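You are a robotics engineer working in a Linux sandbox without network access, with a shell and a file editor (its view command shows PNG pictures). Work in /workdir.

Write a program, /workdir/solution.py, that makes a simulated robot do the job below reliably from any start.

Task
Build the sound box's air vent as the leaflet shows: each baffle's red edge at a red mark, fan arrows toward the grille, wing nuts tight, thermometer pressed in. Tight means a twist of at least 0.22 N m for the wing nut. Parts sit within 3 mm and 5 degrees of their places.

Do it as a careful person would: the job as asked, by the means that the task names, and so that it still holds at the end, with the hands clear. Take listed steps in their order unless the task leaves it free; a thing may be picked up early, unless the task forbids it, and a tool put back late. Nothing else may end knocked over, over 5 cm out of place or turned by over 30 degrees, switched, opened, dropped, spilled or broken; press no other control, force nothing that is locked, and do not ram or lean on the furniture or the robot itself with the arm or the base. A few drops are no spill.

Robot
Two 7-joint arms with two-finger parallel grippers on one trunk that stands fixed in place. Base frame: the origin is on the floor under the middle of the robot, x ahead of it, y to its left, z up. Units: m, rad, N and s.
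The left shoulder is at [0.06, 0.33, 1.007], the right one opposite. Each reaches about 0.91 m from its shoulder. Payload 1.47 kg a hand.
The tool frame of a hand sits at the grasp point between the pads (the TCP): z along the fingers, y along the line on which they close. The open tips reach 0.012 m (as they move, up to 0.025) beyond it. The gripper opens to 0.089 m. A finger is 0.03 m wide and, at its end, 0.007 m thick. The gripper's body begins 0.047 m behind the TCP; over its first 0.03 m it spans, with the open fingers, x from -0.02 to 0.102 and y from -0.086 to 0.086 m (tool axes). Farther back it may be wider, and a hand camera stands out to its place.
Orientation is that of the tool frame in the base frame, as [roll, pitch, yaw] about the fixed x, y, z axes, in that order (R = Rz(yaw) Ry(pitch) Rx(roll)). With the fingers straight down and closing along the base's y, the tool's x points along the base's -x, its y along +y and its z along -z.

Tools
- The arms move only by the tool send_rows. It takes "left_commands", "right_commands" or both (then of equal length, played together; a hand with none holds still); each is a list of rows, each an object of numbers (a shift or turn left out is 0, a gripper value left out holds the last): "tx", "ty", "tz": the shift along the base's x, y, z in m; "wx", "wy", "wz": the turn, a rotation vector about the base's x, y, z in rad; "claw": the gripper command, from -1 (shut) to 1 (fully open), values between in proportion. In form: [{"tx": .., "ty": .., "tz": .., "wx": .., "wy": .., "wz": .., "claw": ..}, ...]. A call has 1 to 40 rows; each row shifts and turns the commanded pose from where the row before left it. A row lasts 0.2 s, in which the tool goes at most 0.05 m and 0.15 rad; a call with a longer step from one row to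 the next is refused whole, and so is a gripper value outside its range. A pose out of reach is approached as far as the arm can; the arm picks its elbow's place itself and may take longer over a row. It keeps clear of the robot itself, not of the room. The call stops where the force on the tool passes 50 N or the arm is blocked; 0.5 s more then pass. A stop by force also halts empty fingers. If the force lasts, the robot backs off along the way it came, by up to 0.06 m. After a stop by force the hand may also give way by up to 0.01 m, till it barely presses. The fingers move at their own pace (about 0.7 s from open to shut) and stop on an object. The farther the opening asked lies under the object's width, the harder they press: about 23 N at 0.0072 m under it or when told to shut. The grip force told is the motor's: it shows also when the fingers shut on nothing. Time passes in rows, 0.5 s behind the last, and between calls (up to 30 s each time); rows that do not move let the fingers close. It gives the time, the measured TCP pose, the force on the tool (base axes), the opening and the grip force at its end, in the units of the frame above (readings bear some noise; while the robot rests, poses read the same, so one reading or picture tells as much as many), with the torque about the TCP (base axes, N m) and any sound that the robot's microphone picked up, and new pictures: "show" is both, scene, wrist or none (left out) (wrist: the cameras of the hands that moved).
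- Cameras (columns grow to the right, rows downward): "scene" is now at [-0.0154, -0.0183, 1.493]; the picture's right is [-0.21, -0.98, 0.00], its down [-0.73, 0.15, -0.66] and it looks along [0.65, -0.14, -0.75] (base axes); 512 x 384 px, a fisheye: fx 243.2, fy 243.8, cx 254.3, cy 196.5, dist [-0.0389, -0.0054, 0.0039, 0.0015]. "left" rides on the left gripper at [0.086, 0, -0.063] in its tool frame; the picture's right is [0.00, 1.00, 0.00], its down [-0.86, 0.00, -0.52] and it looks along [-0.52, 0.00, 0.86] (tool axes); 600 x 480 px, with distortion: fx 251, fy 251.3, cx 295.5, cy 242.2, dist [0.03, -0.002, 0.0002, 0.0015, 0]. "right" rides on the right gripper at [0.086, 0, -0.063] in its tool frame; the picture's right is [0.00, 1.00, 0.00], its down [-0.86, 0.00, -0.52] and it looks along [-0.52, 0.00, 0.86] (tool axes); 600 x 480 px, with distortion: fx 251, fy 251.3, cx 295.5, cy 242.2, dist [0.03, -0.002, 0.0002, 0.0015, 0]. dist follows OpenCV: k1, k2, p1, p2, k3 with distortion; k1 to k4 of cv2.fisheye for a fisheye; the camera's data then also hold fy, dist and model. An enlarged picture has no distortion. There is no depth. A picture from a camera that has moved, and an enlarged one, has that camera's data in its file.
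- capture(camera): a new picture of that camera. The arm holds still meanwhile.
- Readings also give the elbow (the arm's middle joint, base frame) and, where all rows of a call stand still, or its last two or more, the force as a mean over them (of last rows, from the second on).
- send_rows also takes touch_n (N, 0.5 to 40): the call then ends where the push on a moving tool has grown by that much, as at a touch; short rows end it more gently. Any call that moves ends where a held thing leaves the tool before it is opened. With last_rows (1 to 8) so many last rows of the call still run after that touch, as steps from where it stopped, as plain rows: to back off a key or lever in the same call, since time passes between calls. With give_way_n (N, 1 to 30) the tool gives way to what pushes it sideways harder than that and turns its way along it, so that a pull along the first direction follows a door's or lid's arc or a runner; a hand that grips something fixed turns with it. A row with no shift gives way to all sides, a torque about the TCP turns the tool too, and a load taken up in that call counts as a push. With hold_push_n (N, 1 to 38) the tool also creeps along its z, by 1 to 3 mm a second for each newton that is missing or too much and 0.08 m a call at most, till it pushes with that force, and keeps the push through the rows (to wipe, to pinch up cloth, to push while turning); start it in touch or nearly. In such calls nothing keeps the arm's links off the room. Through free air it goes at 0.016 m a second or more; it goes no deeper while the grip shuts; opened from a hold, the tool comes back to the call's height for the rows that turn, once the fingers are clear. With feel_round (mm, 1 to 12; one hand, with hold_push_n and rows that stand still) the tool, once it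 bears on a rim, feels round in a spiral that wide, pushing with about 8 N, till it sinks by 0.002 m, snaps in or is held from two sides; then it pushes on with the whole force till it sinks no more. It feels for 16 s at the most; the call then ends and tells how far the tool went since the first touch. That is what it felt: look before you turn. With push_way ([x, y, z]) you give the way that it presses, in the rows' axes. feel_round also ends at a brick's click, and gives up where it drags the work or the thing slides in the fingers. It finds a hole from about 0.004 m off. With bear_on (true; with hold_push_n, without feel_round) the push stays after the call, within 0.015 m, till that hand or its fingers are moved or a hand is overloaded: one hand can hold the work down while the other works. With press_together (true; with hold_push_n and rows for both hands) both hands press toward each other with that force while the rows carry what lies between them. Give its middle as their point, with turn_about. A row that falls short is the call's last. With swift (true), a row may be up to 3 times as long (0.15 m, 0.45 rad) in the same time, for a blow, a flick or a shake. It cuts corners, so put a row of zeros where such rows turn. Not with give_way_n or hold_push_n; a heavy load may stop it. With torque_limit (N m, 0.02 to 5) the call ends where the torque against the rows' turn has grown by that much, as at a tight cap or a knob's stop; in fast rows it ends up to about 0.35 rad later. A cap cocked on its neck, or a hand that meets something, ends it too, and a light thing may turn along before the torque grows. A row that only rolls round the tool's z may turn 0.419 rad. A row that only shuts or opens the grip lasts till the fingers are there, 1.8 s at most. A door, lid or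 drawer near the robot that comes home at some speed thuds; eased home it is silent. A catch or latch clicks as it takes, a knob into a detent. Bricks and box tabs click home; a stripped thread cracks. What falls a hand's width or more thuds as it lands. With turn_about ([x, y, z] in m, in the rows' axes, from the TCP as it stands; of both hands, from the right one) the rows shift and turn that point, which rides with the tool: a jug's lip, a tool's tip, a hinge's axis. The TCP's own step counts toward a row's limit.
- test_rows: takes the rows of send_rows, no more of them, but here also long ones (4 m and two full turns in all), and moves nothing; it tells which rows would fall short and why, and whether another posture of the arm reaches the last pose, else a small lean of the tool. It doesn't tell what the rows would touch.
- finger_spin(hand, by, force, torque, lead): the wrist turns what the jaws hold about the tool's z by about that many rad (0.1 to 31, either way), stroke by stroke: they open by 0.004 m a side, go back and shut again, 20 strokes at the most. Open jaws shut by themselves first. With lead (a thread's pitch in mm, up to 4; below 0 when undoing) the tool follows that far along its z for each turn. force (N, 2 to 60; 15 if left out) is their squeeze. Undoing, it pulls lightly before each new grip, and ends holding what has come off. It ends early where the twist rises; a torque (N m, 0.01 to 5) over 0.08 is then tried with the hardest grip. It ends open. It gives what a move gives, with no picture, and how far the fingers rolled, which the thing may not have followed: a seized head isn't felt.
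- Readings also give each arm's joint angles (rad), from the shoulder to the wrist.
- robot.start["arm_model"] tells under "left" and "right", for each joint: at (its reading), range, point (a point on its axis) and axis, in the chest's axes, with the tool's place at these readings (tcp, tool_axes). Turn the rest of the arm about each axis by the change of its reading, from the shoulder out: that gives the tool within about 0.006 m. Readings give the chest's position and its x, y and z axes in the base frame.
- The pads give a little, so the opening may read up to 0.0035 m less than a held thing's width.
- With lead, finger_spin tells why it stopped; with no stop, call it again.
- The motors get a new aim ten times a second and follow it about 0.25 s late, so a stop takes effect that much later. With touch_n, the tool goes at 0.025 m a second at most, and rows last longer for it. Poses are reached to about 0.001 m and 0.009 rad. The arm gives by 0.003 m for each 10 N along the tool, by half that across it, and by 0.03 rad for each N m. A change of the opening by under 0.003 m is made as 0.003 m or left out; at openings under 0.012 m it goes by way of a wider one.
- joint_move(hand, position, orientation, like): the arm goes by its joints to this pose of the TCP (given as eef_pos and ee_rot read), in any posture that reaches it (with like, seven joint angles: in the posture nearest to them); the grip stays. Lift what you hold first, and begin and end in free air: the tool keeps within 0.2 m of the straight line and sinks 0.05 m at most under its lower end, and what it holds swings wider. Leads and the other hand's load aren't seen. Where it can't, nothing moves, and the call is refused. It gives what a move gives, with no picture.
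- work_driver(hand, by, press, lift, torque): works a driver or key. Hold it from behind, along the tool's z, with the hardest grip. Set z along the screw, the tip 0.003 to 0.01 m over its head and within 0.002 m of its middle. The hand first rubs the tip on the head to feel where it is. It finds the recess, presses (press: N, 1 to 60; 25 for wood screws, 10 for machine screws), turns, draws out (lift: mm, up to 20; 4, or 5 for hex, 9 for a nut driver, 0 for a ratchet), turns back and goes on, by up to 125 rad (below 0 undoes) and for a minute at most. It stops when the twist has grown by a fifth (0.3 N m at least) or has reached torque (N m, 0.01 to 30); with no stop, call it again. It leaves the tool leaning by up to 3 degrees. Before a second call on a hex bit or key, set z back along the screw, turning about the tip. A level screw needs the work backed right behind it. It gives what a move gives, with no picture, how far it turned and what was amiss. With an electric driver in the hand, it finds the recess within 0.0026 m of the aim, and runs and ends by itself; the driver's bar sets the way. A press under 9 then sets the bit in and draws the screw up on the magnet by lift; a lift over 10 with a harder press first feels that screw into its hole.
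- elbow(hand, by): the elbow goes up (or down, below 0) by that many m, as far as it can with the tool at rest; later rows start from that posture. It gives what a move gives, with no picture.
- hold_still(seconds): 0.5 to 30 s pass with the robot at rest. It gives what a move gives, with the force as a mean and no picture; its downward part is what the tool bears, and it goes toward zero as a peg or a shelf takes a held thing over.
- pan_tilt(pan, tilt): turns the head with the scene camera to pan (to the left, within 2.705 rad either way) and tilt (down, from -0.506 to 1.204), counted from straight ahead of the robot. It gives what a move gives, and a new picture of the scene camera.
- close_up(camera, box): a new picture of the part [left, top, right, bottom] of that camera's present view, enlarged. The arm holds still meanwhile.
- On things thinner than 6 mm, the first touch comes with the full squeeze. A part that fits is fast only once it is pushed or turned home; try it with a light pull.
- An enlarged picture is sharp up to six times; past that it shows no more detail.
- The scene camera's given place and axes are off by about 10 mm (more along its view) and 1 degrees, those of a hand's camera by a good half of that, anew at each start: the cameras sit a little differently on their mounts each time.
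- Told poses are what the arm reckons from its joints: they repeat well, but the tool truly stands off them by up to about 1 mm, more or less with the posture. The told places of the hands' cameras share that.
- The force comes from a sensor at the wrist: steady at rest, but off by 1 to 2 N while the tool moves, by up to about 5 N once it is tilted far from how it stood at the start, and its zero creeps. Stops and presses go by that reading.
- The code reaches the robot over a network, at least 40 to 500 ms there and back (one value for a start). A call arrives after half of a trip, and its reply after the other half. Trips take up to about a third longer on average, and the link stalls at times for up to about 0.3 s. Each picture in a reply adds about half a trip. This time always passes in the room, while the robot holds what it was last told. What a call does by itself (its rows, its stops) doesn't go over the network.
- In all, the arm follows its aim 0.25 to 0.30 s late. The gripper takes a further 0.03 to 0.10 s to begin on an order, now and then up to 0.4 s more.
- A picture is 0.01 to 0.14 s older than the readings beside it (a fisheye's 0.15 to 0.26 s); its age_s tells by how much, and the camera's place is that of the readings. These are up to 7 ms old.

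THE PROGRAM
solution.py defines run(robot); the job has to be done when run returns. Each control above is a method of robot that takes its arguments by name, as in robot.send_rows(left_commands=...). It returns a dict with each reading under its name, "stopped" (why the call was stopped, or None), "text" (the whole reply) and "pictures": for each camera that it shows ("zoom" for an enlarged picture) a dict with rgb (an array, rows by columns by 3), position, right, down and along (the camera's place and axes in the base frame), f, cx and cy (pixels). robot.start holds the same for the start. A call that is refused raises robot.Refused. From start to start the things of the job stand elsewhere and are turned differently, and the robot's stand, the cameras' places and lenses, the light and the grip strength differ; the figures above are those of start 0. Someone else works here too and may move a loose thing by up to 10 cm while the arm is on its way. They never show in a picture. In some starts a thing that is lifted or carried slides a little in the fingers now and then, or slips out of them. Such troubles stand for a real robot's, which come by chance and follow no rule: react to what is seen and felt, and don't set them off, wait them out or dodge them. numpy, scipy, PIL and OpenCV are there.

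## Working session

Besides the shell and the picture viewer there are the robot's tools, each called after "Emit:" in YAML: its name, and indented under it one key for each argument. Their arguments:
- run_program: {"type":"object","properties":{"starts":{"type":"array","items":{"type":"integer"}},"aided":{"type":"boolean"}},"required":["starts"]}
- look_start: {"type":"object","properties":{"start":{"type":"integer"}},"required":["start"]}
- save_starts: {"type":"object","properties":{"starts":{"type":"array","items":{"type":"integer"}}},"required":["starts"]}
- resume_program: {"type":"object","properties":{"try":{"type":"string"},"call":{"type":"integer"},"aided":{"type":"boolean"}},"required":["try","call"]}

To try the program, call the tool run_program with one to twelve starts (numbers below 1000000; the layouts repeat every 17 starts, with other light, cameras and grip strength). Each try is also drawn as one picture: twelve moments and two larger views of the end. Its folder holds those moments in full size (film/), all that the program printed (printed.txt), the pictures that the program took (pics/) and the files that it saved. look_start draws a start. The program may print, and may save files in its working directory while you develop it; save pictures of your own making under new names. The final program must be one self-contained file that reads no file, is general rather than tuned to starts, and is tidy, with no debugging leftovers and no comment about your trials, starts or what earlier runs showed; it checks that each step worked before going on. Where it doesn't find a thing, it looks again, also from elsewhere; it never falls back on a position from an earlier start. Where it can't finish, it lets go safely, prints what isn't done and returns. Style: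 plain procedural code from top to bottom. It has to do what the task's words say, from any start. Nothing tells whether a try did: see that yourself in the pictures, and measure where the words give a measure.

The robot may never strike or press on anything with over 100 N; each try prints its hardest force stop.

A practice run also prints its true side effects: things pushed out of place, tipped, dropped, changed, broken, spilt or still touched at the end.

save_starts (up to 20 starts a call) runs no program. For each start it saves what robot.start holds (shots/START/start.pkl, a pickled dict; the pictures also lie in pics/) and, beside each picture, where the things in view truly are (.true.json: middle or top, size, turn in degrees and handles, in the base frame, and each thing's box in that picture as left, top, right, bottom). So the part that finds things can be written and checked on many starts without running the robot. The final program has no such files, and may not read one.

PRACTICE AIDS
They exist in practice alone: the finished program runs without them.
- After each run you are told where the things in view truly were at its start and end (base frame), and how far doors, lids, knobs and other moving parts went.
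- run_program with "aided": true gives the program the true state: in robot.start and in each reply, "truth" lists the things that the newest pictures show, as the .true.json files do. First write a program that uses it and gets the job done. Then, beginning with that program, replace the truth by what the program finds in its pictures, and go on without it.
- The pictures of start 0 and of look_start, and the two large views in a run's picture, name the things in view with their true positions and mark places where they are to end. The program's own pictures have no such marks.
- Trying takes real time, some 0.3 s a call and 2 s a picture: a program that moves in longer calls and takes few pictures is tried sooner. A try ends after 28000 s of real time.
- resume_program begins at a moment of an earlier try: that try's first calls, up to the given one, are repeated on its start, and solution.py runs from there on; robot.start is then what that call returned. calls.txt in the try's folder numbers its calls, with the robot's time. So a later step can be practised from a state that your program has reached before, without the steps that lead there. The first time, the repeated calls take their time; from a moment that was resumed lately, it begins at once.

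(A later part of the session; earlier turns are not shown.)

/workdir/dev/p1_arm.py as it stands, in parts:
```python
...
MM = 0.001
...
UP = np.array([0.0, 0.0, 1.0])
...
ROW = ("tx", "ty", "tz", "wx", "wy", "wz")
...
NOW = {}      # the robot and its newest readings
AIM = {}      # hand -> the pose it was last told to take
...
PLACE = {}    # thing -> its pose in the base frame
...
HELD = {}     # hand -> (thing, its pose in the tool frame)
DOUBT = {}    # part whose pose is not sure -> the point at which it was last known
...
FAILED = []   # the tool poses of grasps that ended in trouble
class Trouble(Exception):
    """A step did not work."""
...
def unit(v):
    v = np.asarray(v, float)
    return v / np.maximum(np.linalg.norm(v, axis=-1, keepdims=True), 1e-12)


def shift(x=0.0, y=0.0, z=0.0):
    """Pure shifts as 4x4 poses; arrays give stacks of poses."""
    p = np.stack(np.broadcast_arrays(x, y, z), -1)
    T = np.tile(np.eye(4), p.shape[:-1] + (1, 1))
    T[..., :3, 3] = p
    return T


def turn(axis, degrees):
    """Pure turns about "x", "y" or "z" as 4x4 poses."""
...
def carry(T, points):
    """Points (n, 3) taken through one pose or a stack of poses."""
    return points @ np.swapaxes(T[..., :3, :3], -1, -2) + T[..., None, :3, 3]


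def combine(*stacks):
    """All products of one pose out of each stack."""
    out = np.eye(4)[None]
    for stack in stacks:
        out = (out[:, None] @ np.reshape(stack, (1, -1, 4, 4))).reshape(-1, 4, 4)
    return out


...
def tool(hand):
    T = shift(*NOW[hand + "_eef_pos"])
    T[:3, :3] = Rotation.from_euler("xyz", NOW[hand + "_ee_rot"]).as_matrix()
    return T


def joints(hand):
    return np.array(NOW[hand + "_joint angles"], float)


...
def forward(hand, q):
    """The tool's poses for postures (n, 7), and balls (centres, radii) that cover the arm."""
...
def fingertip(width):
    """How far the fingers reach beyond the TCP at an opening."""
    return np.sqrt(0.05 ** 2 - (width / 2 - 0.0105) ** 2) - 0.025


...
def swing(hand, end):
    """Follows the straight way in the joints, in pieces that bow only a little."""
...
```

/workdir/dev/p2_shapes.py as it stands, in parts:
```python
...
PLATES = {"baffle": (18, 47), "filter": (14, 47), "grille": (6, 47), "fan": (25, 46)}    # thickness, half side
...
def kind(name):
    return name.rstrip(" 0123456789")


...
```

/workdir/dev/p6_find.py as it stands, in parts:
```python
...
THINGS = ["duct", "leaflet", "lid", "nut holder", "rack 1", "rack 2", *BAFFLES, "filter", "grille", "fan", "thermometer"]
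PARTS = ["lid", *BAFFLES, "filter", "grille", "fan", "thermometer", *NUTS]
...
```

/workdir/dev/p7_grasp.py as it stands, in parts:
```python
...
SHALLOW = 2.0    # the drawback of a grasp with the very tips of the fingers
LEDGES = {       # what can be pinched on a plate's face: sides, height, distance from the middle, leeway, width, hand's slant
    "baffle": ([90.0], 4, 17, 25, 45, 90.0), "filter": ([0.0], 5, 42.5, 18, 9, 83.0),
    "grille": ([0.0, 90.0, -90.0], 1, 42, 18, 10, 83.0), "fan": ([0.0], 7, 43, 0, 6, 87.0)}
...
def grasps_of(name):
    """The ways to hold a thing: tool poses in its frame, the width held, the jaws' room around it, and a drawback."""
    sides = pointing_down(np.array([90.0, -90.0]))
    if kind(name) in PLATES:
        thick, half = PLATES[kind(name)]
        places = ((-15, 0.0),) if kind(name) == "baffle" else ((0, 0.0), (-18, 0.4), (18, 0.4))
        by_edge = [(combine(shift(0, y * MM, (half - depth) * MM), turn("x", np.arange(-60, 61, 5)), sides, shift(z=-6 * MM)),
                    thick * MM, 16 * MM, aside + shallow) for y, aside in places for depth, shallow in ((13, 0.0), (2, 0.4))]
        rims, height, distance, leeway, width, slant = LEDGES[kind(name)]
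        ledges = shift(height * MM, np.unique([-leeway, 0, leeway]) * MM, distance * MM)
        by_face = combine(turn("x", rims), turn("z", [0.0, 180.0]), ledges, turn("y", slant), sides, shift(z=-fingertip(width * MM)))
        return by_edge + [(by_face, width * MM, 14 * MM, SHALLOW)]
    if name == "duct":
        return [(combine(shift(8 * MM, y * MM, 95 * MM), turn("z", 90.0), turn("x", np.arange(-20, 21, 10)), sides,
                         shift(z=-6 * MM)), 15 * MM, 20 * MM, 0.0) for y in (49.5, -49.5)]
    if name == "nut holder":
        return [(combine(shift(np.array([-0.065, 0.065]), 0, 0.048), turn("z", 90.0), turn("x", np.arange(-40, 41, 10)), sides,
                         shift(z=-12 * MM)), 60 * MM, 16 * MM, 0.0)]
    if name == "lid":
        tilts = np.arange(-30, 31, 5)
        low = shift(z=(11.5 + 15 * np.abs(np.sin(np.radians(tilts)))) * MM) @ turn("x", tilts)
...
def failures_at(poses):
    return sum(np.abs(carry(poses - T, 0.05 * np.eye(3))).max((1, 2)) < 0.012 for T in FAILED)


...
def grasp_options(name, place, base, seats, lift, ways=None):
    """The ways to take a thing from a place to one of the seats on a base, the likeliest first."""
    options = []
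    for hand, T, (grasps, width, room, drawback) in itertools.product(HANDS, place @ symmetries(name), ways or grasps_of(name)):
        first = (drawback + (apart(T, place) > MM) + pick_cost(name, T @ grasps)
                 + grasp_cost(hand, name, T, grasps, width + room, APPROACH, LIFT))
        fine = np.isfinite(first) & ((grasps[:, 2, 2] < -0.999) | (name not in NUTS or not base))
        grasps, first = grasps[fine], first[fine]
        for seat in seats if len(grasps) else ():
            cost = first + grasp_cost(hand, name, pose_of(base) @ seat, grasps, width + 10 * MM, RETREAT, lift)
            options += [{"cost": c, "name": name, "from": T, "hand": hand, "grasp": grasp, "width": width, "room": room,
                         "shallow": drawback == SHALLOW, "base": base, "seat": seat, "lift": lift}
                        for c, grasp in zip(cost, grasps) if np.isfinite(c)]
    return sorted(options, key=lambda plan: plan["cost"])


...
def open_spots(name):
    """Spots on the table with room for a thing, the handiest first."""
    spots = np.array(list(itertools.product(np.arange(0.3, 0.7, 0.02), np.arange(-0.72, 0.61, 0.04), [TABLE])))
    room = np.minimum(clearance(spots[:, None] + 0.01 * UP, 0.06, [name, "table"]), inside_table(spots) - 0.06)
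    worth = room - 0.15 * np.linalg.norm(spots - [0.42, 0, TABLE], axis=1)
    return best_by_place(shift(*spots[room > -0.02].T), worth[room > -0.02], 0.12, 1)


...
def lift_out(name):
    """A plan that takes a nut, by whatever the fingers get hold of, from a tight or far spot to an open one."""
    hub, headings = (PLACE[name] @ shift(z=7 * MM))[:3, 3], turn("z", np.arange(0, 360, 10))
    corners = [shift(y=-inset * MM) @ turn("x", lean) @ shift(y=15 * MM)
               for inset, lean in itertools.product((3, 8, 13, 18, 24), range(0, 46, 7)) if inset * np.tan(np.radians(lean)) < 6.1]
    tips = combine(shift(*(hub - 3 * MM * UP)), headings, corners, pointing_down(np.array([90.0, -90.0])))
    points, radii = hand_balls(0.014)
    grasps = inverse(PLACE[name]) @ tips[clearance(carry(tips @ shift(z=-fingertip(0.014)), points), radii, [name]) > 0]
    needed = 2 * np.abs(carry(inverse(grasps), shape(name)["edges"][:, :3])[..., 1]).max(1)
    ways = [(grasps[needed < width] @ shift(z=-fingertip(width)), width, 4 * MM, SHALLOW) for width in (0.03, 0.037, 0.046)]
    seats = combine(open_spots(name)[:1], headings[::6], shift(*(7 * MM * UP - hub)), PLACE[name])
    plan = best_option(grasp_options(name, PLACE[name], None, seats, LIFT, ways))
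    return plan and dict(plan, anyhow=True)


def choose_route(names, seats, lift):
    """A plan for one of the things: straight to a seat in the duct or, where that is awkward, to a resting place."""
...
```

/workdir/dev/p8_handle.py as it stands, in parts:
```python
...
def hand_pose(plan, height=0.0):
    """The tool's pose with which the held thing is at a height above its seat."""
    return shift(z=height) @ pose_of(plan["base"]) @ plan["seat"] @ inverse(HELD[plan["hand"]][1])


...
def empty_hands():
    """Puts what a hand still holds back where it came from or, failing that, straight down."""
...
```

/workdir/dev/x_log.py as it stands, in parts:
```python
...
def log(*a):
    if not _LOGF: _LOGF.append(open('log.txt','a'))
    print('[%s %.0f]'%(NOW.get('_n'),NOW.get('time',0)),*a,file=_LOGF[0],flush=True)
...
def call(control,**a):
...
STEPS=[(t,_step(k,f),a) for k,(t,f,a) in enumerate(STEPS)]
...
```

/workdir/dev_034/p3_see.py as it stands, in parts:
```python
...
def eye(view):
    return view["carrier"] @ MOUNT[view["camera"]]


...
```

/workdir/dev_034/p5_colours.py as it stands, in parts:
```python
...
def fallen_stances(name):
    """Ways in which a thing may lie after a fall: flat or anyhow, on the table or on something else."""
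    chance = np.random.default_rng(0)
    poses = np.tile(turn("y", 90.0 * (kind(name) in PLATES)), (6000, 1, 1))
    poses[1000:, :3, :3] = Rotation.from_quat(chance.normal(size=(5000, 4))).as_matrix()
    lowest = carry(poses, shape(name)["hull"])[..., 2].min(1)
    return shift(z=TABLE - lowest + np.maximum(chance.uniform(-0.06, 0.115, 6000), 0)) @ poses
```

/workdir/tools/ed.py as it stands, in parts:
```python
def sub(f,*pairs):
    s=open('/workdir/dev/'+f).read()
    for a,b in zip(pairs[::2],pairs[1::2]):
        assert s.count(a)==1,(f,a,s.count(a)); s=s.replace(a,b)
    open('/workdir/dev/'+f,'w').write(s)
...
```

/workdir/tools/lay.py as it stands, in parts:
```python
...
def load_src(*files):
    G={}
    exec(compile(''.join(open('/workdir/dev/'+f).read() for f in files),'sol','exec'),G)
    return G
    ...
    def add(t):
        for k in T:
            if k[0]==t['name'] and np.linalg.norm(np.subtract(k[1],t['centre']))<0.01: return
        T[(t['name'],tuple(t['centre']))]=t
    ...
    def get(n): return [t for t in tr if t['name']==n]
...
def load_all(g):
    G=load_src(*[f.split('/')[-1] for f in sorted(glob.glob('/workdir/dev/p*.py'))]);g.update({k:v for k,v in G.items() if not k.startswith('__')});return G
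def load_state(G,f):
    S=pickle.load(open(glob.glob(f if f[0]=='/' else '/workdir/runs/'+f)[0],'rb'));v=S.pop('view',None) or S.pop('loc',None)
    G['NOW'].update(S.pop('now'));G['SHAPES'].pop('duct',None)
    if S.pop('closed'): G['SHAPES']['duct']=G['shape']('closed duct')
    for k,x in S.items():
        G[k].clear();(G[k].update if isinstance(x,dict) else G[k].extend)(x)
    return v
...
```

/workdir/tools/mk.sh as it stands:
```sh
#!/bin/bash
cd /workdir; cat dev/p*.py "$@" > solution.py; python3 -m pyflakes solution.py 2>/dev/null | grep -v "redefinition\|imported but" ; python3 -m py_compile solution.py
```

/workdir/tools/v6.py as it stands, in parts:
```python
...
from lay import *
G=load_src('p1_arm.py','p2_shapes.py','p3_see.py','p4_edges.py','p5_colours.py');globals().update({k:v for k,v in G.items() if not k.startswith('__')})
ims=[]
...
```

```bash
cd /workdir
python3 - <<'E'
import sys;sys.path.insert(0,'tools')
from ed import *
sub('p7_grasp.py','''        thick, half = PLATES[kind(name)]
        places = ((-15, 0.0),) if kind(name) == "baffle" else ((0, 0.0), (-18, 0.4), (18, 0.4))
        by_edge = [(combine(shift(0, y * MM, (half - depth) * MM), turn("x", np.arange(-60, 61, 5)), sides, shift(z=-6 * MM)),
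                    thick * MM, 16 * MM, aside + shallow) for y, aside in places for depth, shallow in ((13, 0.0), (2, 0.4))]
        rims, height, distance, leeway, width, slant = LEDGES[kind(name)]
        ledges = shift(height * MM, np.unique([-leeway, 0, leeway]) * MM, distance * MM)
        by_face = combine(turn("x", rims), turn("z", [0.0, 180.0]), ledges, turn("y", slant), sides, shift(z=-fingertip(width * MM)))
        return by_edge + [(by_face, width * MM, 14 * MM, SHALLOW)]
''','''        (thick, half), (rims, height, distance, leeway, width, slant) = PLATES[kind(name)], LEDGES[kind(name)]
        places = ((-15, 0.0),) if kind(name) == "baffle" else ((0, 0.0), (-18, 0.4), (18, 0.4))
        tilts = combine(turn("x", np.arange(-60, 61, 5)), sides, shift(z=-6 * MM))
        by_edge = [(turn("x", rim) @ shift(0, y * MM, (half - depth) * MM) @ tilts, thick * MM, 16 * MM, aside + shallow + bool(rim))
                   for rim in np.union1d(rims, 0) for y, aside in places for depth, shallow in ((13, 0.0), (2, 0.4))]
        ledges = combine(turn("x", rims), turn("z", [0.0, 180.0]), shift(height * MM, np.unique([-leeway, 0, leeway]) * MM, distance * MM),
                         turn("y", slant), sides)
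        by_face = [(ledges @ turn("y", lean) @ shift(15 * MM * np.sign(lean), 0, -fingertip(width * MM)),
                    width * MM, 14 * MM, SHALLOW + 2.0 * bool(lean)) for lean in range(-45, 46, 15)]
        return by_edge + by_face
''','drawback == SHALLOW','drawback >= SHALLOW',
'''    return sum(np.abs(carry(poses - T, 0.05 * np.eye(3))).max((1, 2)) < 0.012 for T in FAILED)''',
'''    """How often grasps like these have ended in trouble."""
    return sum(np.maximum(1 - np.abs(carry(poses - T, 0.05 * np.eye(3))).max((1, 2)) / 0.05, 0) for T in FAILED)''',
'''    seats = combine(open_spots(name)[:1], headings[::6], shift(*(7 * MM * UP - hub)), PLACE[name])
''','''    toppling = turn("x", [25.0, -25.0]) if PLACE[name][2, 2] < -0.9 else np.eye(4)
    seats = combine(open_spots(name)[:1], headings[::6], shift(*(7 * MM * UP - hub)), PLACE[name], toppling)
''')
sub('p5_colours.py','''    poses = np.tile(turn("y", 90.0 * (kind(name) in PLATES)), (6000, 1, 1))''','''    poses = np.tile(turn("y", 90.0 if kind(name) in PLATES else 180.0 * (name != "lid")), (6000, 1, 1))''')
E
cat > /tmp/t.py <<'E'
import sys,time;sys.path.insert(0,'tools')
import warnings;warnings.filterwarnings('ignore','Gimbal')
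from lay import *
G=load_all(globals())
def fmt(T): return '(%.1f %.1f %.1f | %.1f %.1f %.1f)'%(*(T[:3,3]*1e3),*Rotation.from_matrix(T[:3,:3]).as_euler('xyz',degrees=True))
for f in ('step2_188','step2_264','step2_424'):
    load_state(G,'039_start5/%s.pkl'%f);t=time.time()
    p=choose_route(['grille'],shift(.149,0,.056)@turn('z',[0.,180.]),.105)
    print(f,fmt(PLACE['grille']),p and (p['hand'],'%.1f'%p['cost'],p['width'],fmt(p['grasp']),fmt(p['from']@p['grasp']),bool(p.get('taker'))),'%.1fs'%(time.time()-t))
E
OMP_NUM_THREADS=1 python3 /tmp/t.py
```

```text
step2_188 (691.6 61.5 836.1 | 80.8 87.7 6.2) ('right', '6.7', 0.01, '(-25.5 -18.0 45.0 | 97.0 0.0 90.0)', '(685.1 13.2 861.2 | -173.4 -2.3 15.4)', True) 25.0s
step2_264 (686.0 25.3 764.6 | -91.0 -59.2 -171.4) ('right', '8.4', 0.01, '(29.7 0.6 45.5 | 96.1 3.5 -119.8)', '(676.5 -22.1 789.4 | -173.5 -1.0 11.2)', True) 8.9s
step2_424 (682.2 37.9 765.1 | -90.7 -59.0 -171.0) ('right', '8.5', 0.01, '(29.7 0.6 45.5 | 96.1 3.5 -119.8)', '(673.3 -9.6 789.9 | -173.7 -1.2 11.9)', True) 9.6s
```

```bash
cd /workdir; cat > dev/x_drop.py <<'E'

_D={'done':set()}
_bring=bring;_jm=joint_move;_persist=persist
def bring(plan):
    k=kind(plan['name'])
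    if plan['base'] and k not in _D['done']:
        rng=np.random.default_rng([len(_D['done']),int(abs(NOW['time'])*100)%100000])
        a,b=tool(plan['hand'])[:2,3],hand_pose(plan)[:2,3]
        _D['arm']=(a,rng.uniform(.03,.9)*np.linalg.norm(b-a)-.03,plan)
    try: _bring(plan)
    finally: _D.pop('arm',0)
def joint_move(hand,end):
    if 'arm' in _D and hand in HELD:
        a,d,plan=_D['arm'];Q=np.linspace(joints(hand),end,40);L=forward(hand,Q)[0][:,:3,3]
        i=np.flatnonzero(np.linalg.norm(L[:-3,:2]-a,axis=1)>=d)
        if len(i):
            i=i[0];_D.pop('arm');_D['done'].add(kind(plan['name']))
            if i>1: swing(hand,Q[i])
            v=dict(zip(ROW,(unit(L[min(i+6,39)]-L[i])*min(.022,np.linalg.norm(L[-1]-L[i])/3)).tolist()))
            call('send_rows',**{hand+'_commands':[v,v,dict(v,claw=(plan['width']+.008)/.0444-1),v]})
            AIM[hand]=tool(hand);call('send_rows',**{hand+'_commands':[{'tz':.02}]*2+[{'claw':-1.}]});AIM[hand]=tool(hand)
            log('RESULT dropped',plan['name'],L[i].round(3));raise Trouble('injected drop')
    return _jm(hand,end)
def persist(step,a,tries=7):
    ok=_persist(step,a,tries);log('RESULT step',a,'OK' if ok else 'LOST')
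    if not ok:
        try: empty_hands()
        except Trouble: HELD.clear()
        n=NOW.get('_last');DOUBT.clear()
        if n in PARTS: PARTS.remove(n)
        if n in THINGS: THINGS.remove(n)
        return n!='lid'
    return True
_th=take_hold
def take_hold(plan):
    if plan['name'] in PARTS: NOW['_last']=plan['name']
    return _th(plan)
STEPS[:]=STEPS[:4]+[STEPS[7]]+STEPS[10:]
E
tools/mk.sh dev/x_log.py dev/x_drop.py; export OMP_NUM_THREADS=1; (python3 tools/fake.py 0 1 2 3 4 5 6 7 8 > /tmp/f1 2>&1 & python3 tools/fake.py 9 10 11 12 13 14 15 16 > /tmp/f2 2>&1; wait); cat /tmp/f1 /tmp/f2 | cut -c1-330
```

```text
0 0:r15/15(0.7) | 1:r15/15(0.4) | 2:r15/15(0.9) | 3:r5/5(0.7) | 4:l30/30(2.2) | 5:l35/35(2.7) | 6:l20/20(0.9) | 7:r10/10(0.4) | 8:r20/20(1.4) l0/0(0.5) | 9:r30/30(1.3) r0/0(0.4) | 10:r33/40(1.5)  25s
1 0:r0/0(0.7) | 1:r5/5(0.4) JUMP2.2-bring | 2:r5/5(0.8) | 3:r0/0(0.3) | 4:r5/5(0.5) | 5:r20/20(0.6) | 6:l0/0(0.3) | 7:r0/0(0.2) | 8:r0/0(0.4) | 9:r0/0(0.4) | 10:r23/50(1.5)  24s
2 0:r0/0(0.7) | 1:r15/15(1.3) | 2:r20/20(1.8) JUMP1.1-close_on | 3:l25/25(0.9) | 4:l15/15(0.8) | 5:l15/15(0.5) | 6:l5/5(0.5) | 7:r5/5(0.2) | 8:r0/0(0.8) l0/0(0.4) | 9:r0/0(0.4) | 10:r19/70(2.4)  24s
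3 0:r0/0(0.7) | 1:r0/0(0.3) | 2:r5/5(0.8) | 3:r5/5(0.6) | 4:r10/10(0.9) | 5:r20/20(1.0) | 6:l15/15(0.5) JUMP0.6-close_on | 7:r5/5(0.3) JUMP0.6-close_on JUMP0.7-draw_clear | 8:r0/0(0.4) | 9:r0/0(0.4) | 10:r22/60(2.5)  22s
4 0:r0/0(0.7) | 1:r20/20(0.6) | 2:r30/30(1.3) | 3:l10/10(0.6) | 4:l5/5(0.4) | 5:l5/5(0.3) | 6:l0/0(0.3) | 7:l0/0(0.2) | 8:r0/0(0.9) l0/0(0.4) | 9:r0/0(0.4) | 10:r20/13(2.0) l33/40(1.4)  30s
5 0:r15/15(0.7) | 1:r25/25(0.9) | 2:r30/30(1.4) | 3:l25/25(2.4) | 4:l15/15(1.0) | 5:l20/20(0.8) | 6:l10/10(0.3) | 7:l20/20(0.7) | 8:r0/0(0.8) l0/0(0.3) | 9:r0/0(0.5) | 10:r33/40(1.8)  17s
6 0:r5/5(0.7) | 1:r25/25(0.7) | 2:r30/30(1.4) JUMP0.7-draw_clear | 3:l30/30(2.1) | 4:l20/20(1.1) | 5:l20/20(1.0) JUMP0.7-bring | 6:l10/10(0.4) JUMP1.2-draw_clear | 7:l20/20(0.7) | 8:r0/0(0.8) l0/0(0.3) | 9:r0/0(0.9) | 10:r43/30(2.1)  22s
7 0:r0/0(0.7) | 1:r0/0(1.2) | 2:r10/10(0.9) | 3:r10/10(0.5) | 4:r5/5(0.6) | 5:r15/15(0.4) | 6:l15/15(0.5) | 7:r0/0(0.2) | 8:r0/0(1.0) | 9:r0/0(0.4) | 10:r9/10(0.3)  21s
8 0:r0/0(0.7) | 1:r0/0(0.3) | 2:r5/5(0.8) JUMP0.9-close_on | 3:r20/20(1.5) | 4:l20/20(0.9) | 5:l20/20(1.0) | 6:l10/10(0.4) | 7:r0/0(0.2) | 8:r0/0(0.4) | 9:r0/0(0.4) | 10:r34/9(2.5) l33/40(1.4)  28s
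9 0:r15/15(0.7) | 1:r30/30(1.5) | 2:r40/40(2.3) | 3:l70/65(8.7) >r55/10(2.0) 86s | 4:l10/10(1.8) | 5:l20/20(0.7) | 6:l15/15(0.4) | 7:l20/20(1.0) | 8:r20/20(1.0) l0/0(0.3) | 9:r0/0(0.8) | 10:r17/9(1.7) r33/40(1.4)  108s
10 0:r0/0(0.7) | 1:r0/0(0.3) | 2:r0/0(0.7) | 3:r10/10(0.7) | 4:l0/0(0.3) | 5:l10/10(0.4) | 6:l5/5(0.4) | 7:r0/0(0.2) | 8:r0/0(0.4) | 9:r0/0(0.4) | 10:r25/50(1.7)  20s
11 0:r0/0(0.7) | 1:r10/10(0.3) | 2:r10/10(0.8) | 3:r0/0(0.8) | 4:l15/15(0.9) | 5:l15/15(0.9) | 6:l5/5(0.3) | 7:r0/0(0.2) | 8:r0/0(0.8) | 9:r0/0(0.4) | 10:r17/9(1.9) r43/30(1.5)  33s
12 0:r0/0(0.7) | 1:r15/15(0.5) | 2:r15/15(1.1) JUMP0.8-close_on | 3:l20/20(1.4) | 4:l15/15(0.7) | 5:l20/20(0.6) | 6:l5/5(0.3) | 7:r0/0(0.2) | 8:r0/0(0.8) l0/0(0.4) | 9:r0/0(0.4) | 10:r17/9(2.2) l33/40(1.4)  30s
13 0:r0/0(0.7) | 1:r5/5(0.3) | 2:r5/5(0.8) | 3:r10/10(1.2) | 4:l20/20(1.3) | 5:r20/20(0.9) | 6:l20/20(0.6) | 7:r0/0(0.2) | 8:r0/0(0.6) | 9:r0/0(0.3) | 10:r19/70(2.6)  19s
14 0:r25/25(1.2) | 1:r0/0(0.3) | 2:r0/0(0.7) | 3:l5/5(0.3) | 4:l10/10(0.4) | 5:l15/15(0.8) | 6:l20/20(1.0) | 7:r5/5(0.2) | 8:r10/10(0.8) l0/0(0.4) | 9:r0/0(0.3) | 10:r50/49(5.1) r23/50(1.5)  28s
15 0:r0/0(0.7) | 1:r0/0(0.3) | 2:r5/5(0.8) | 3:r5/5(0.5) | 4:r5/5(0.9) | 5:l20/20(1.0) JUMP1.3-close_on | 6:l5/5(0.3) JUMP0.7-close_on | 7:r0/0(0.3) | 8:r0/0(0.4) | 9:r0/0(0.4) | 10:r34/40(1.7)  22s
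16 0:r0/0(0.8) | 1:r0/0(0.3) | 2:r0/0(0.8) | 3:r0/0(0.3) | 4:l20/20(0.8) | 5:r0/0(0.8) | 6:l5/5(0.4) | 7:r5/5(0.3) JUMP0.9-close_on | 8:r0/0(0.4) | 9:r0/0(0.4) | 10:r33/40(1.5)  19s
```

```bash
cd /workdir; sed -i "s#open('/workdir/dev/'+f)#open('/workdir/%s/'%__import__('os').environ.get('DEV','dev')+f)#" tools/lay.py; export OMP_NUM_THREADS=1; DEV=dev_034 python3 tools/fake.py 9 | cut -c1-400; grep -l "" runs/*_start{9,26,43,60}/log.txt; grep "PLAN.*baffle" runs/*_start{26,43,60}/log.txt | cut -c1-170
```

```text
9 0:r15/15(0.7) | 1:r30/30(1.5) | 2:r40/40(2.3) | 3:l0/90(10.2) >r55/35(3.5) 28s | 4:l10/10(1.8) | 5:l20/20(0.7) | 6:l15/15(0.4) | 7:l20/20(1.0) | 8:r20/20(1.0) l0/0(0.3) | 9:r0/0(0.8) | 10:r17/9(1.7) r33/40(1.4)  45s
runs/016_start9/log.txt
runs/039_start9/log.txt
runs/018_start43/log.txt
runs/020_start43/log.txt
runs/029_start60/log.txt
runs/031_start60/log.txt
runs/032_start60/log.txt
runs/018_start43/log.txt:[174 328] PLAN baffle 3 left to None cost 2.4 grasp (0.0 -15.0 40.0 | 180.0 0.0 -90.0) 2.4s
runs/018_start43/log.txt:[197 372] PLAN baffle 3 left to duct cost 1.3 grasp (0.0 -12.5 39.4 | 180.0 -25.0 -90.0) 0.5s
runs/018_start43/log.txt:[221 417] PLAN baffle 4 left to duct cost 1.8 grasp (-0.0 -14.0 39.9 | 180.0 10.0 90.0) 0.1s
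runs/018_start43/log.txt:[247 460] PLAN baffle 2 left to duct cost 0.7 grasp (-0.0 -17.1 39.6 | 180.0 -20.0 90.0) 0.2s
runs/018_start43/log.txt:[273 501] PLAN baffle 1 left to duct cost 0.4 grasp (-0.0 -16.6 39.8 | 180.0 -15.0 90.0) 0.1s
runs/029_start60/log.txt:[166 422] PLAN  baffle 4 left to None cost 2.4 grasp (0.0 -15.0 40.0 | 180.0 0.0 -90.0) 1.4s
runs/029_start60/log.txt:[189 477] PLAN  baffle 4 left to duct cost 1.3 grasp (0.0 -12.5 39.4 | 180.0 -25.0 -90.0) 1.5s
runs/029_start60/log.txt:[212 534] PLAN  baffle 3 left to duct cost 1.8 grasp (-0.0 -14.0 39.9 | 180.0 10.0 90.0) 0.5s
runs/029_start60/log.txt:[238 598] PLAN  baffle 1 left to duct cost 0.7 grasp (-0.0 -17.1 39.6 | 180.0 -20.0 90.0) 0.4s
runs/029_start60/log.txt:[264 658] PLAN  baffle 2 left to duct cost 0.4 grasp (-0.0 -16.6 39.8 | 180.0 -15.0 90.0) 0.2sgrep: runs/*_start26/log.txt: No such file or directory
grep: runs/*_start26/log.txt: No such file or directory
```

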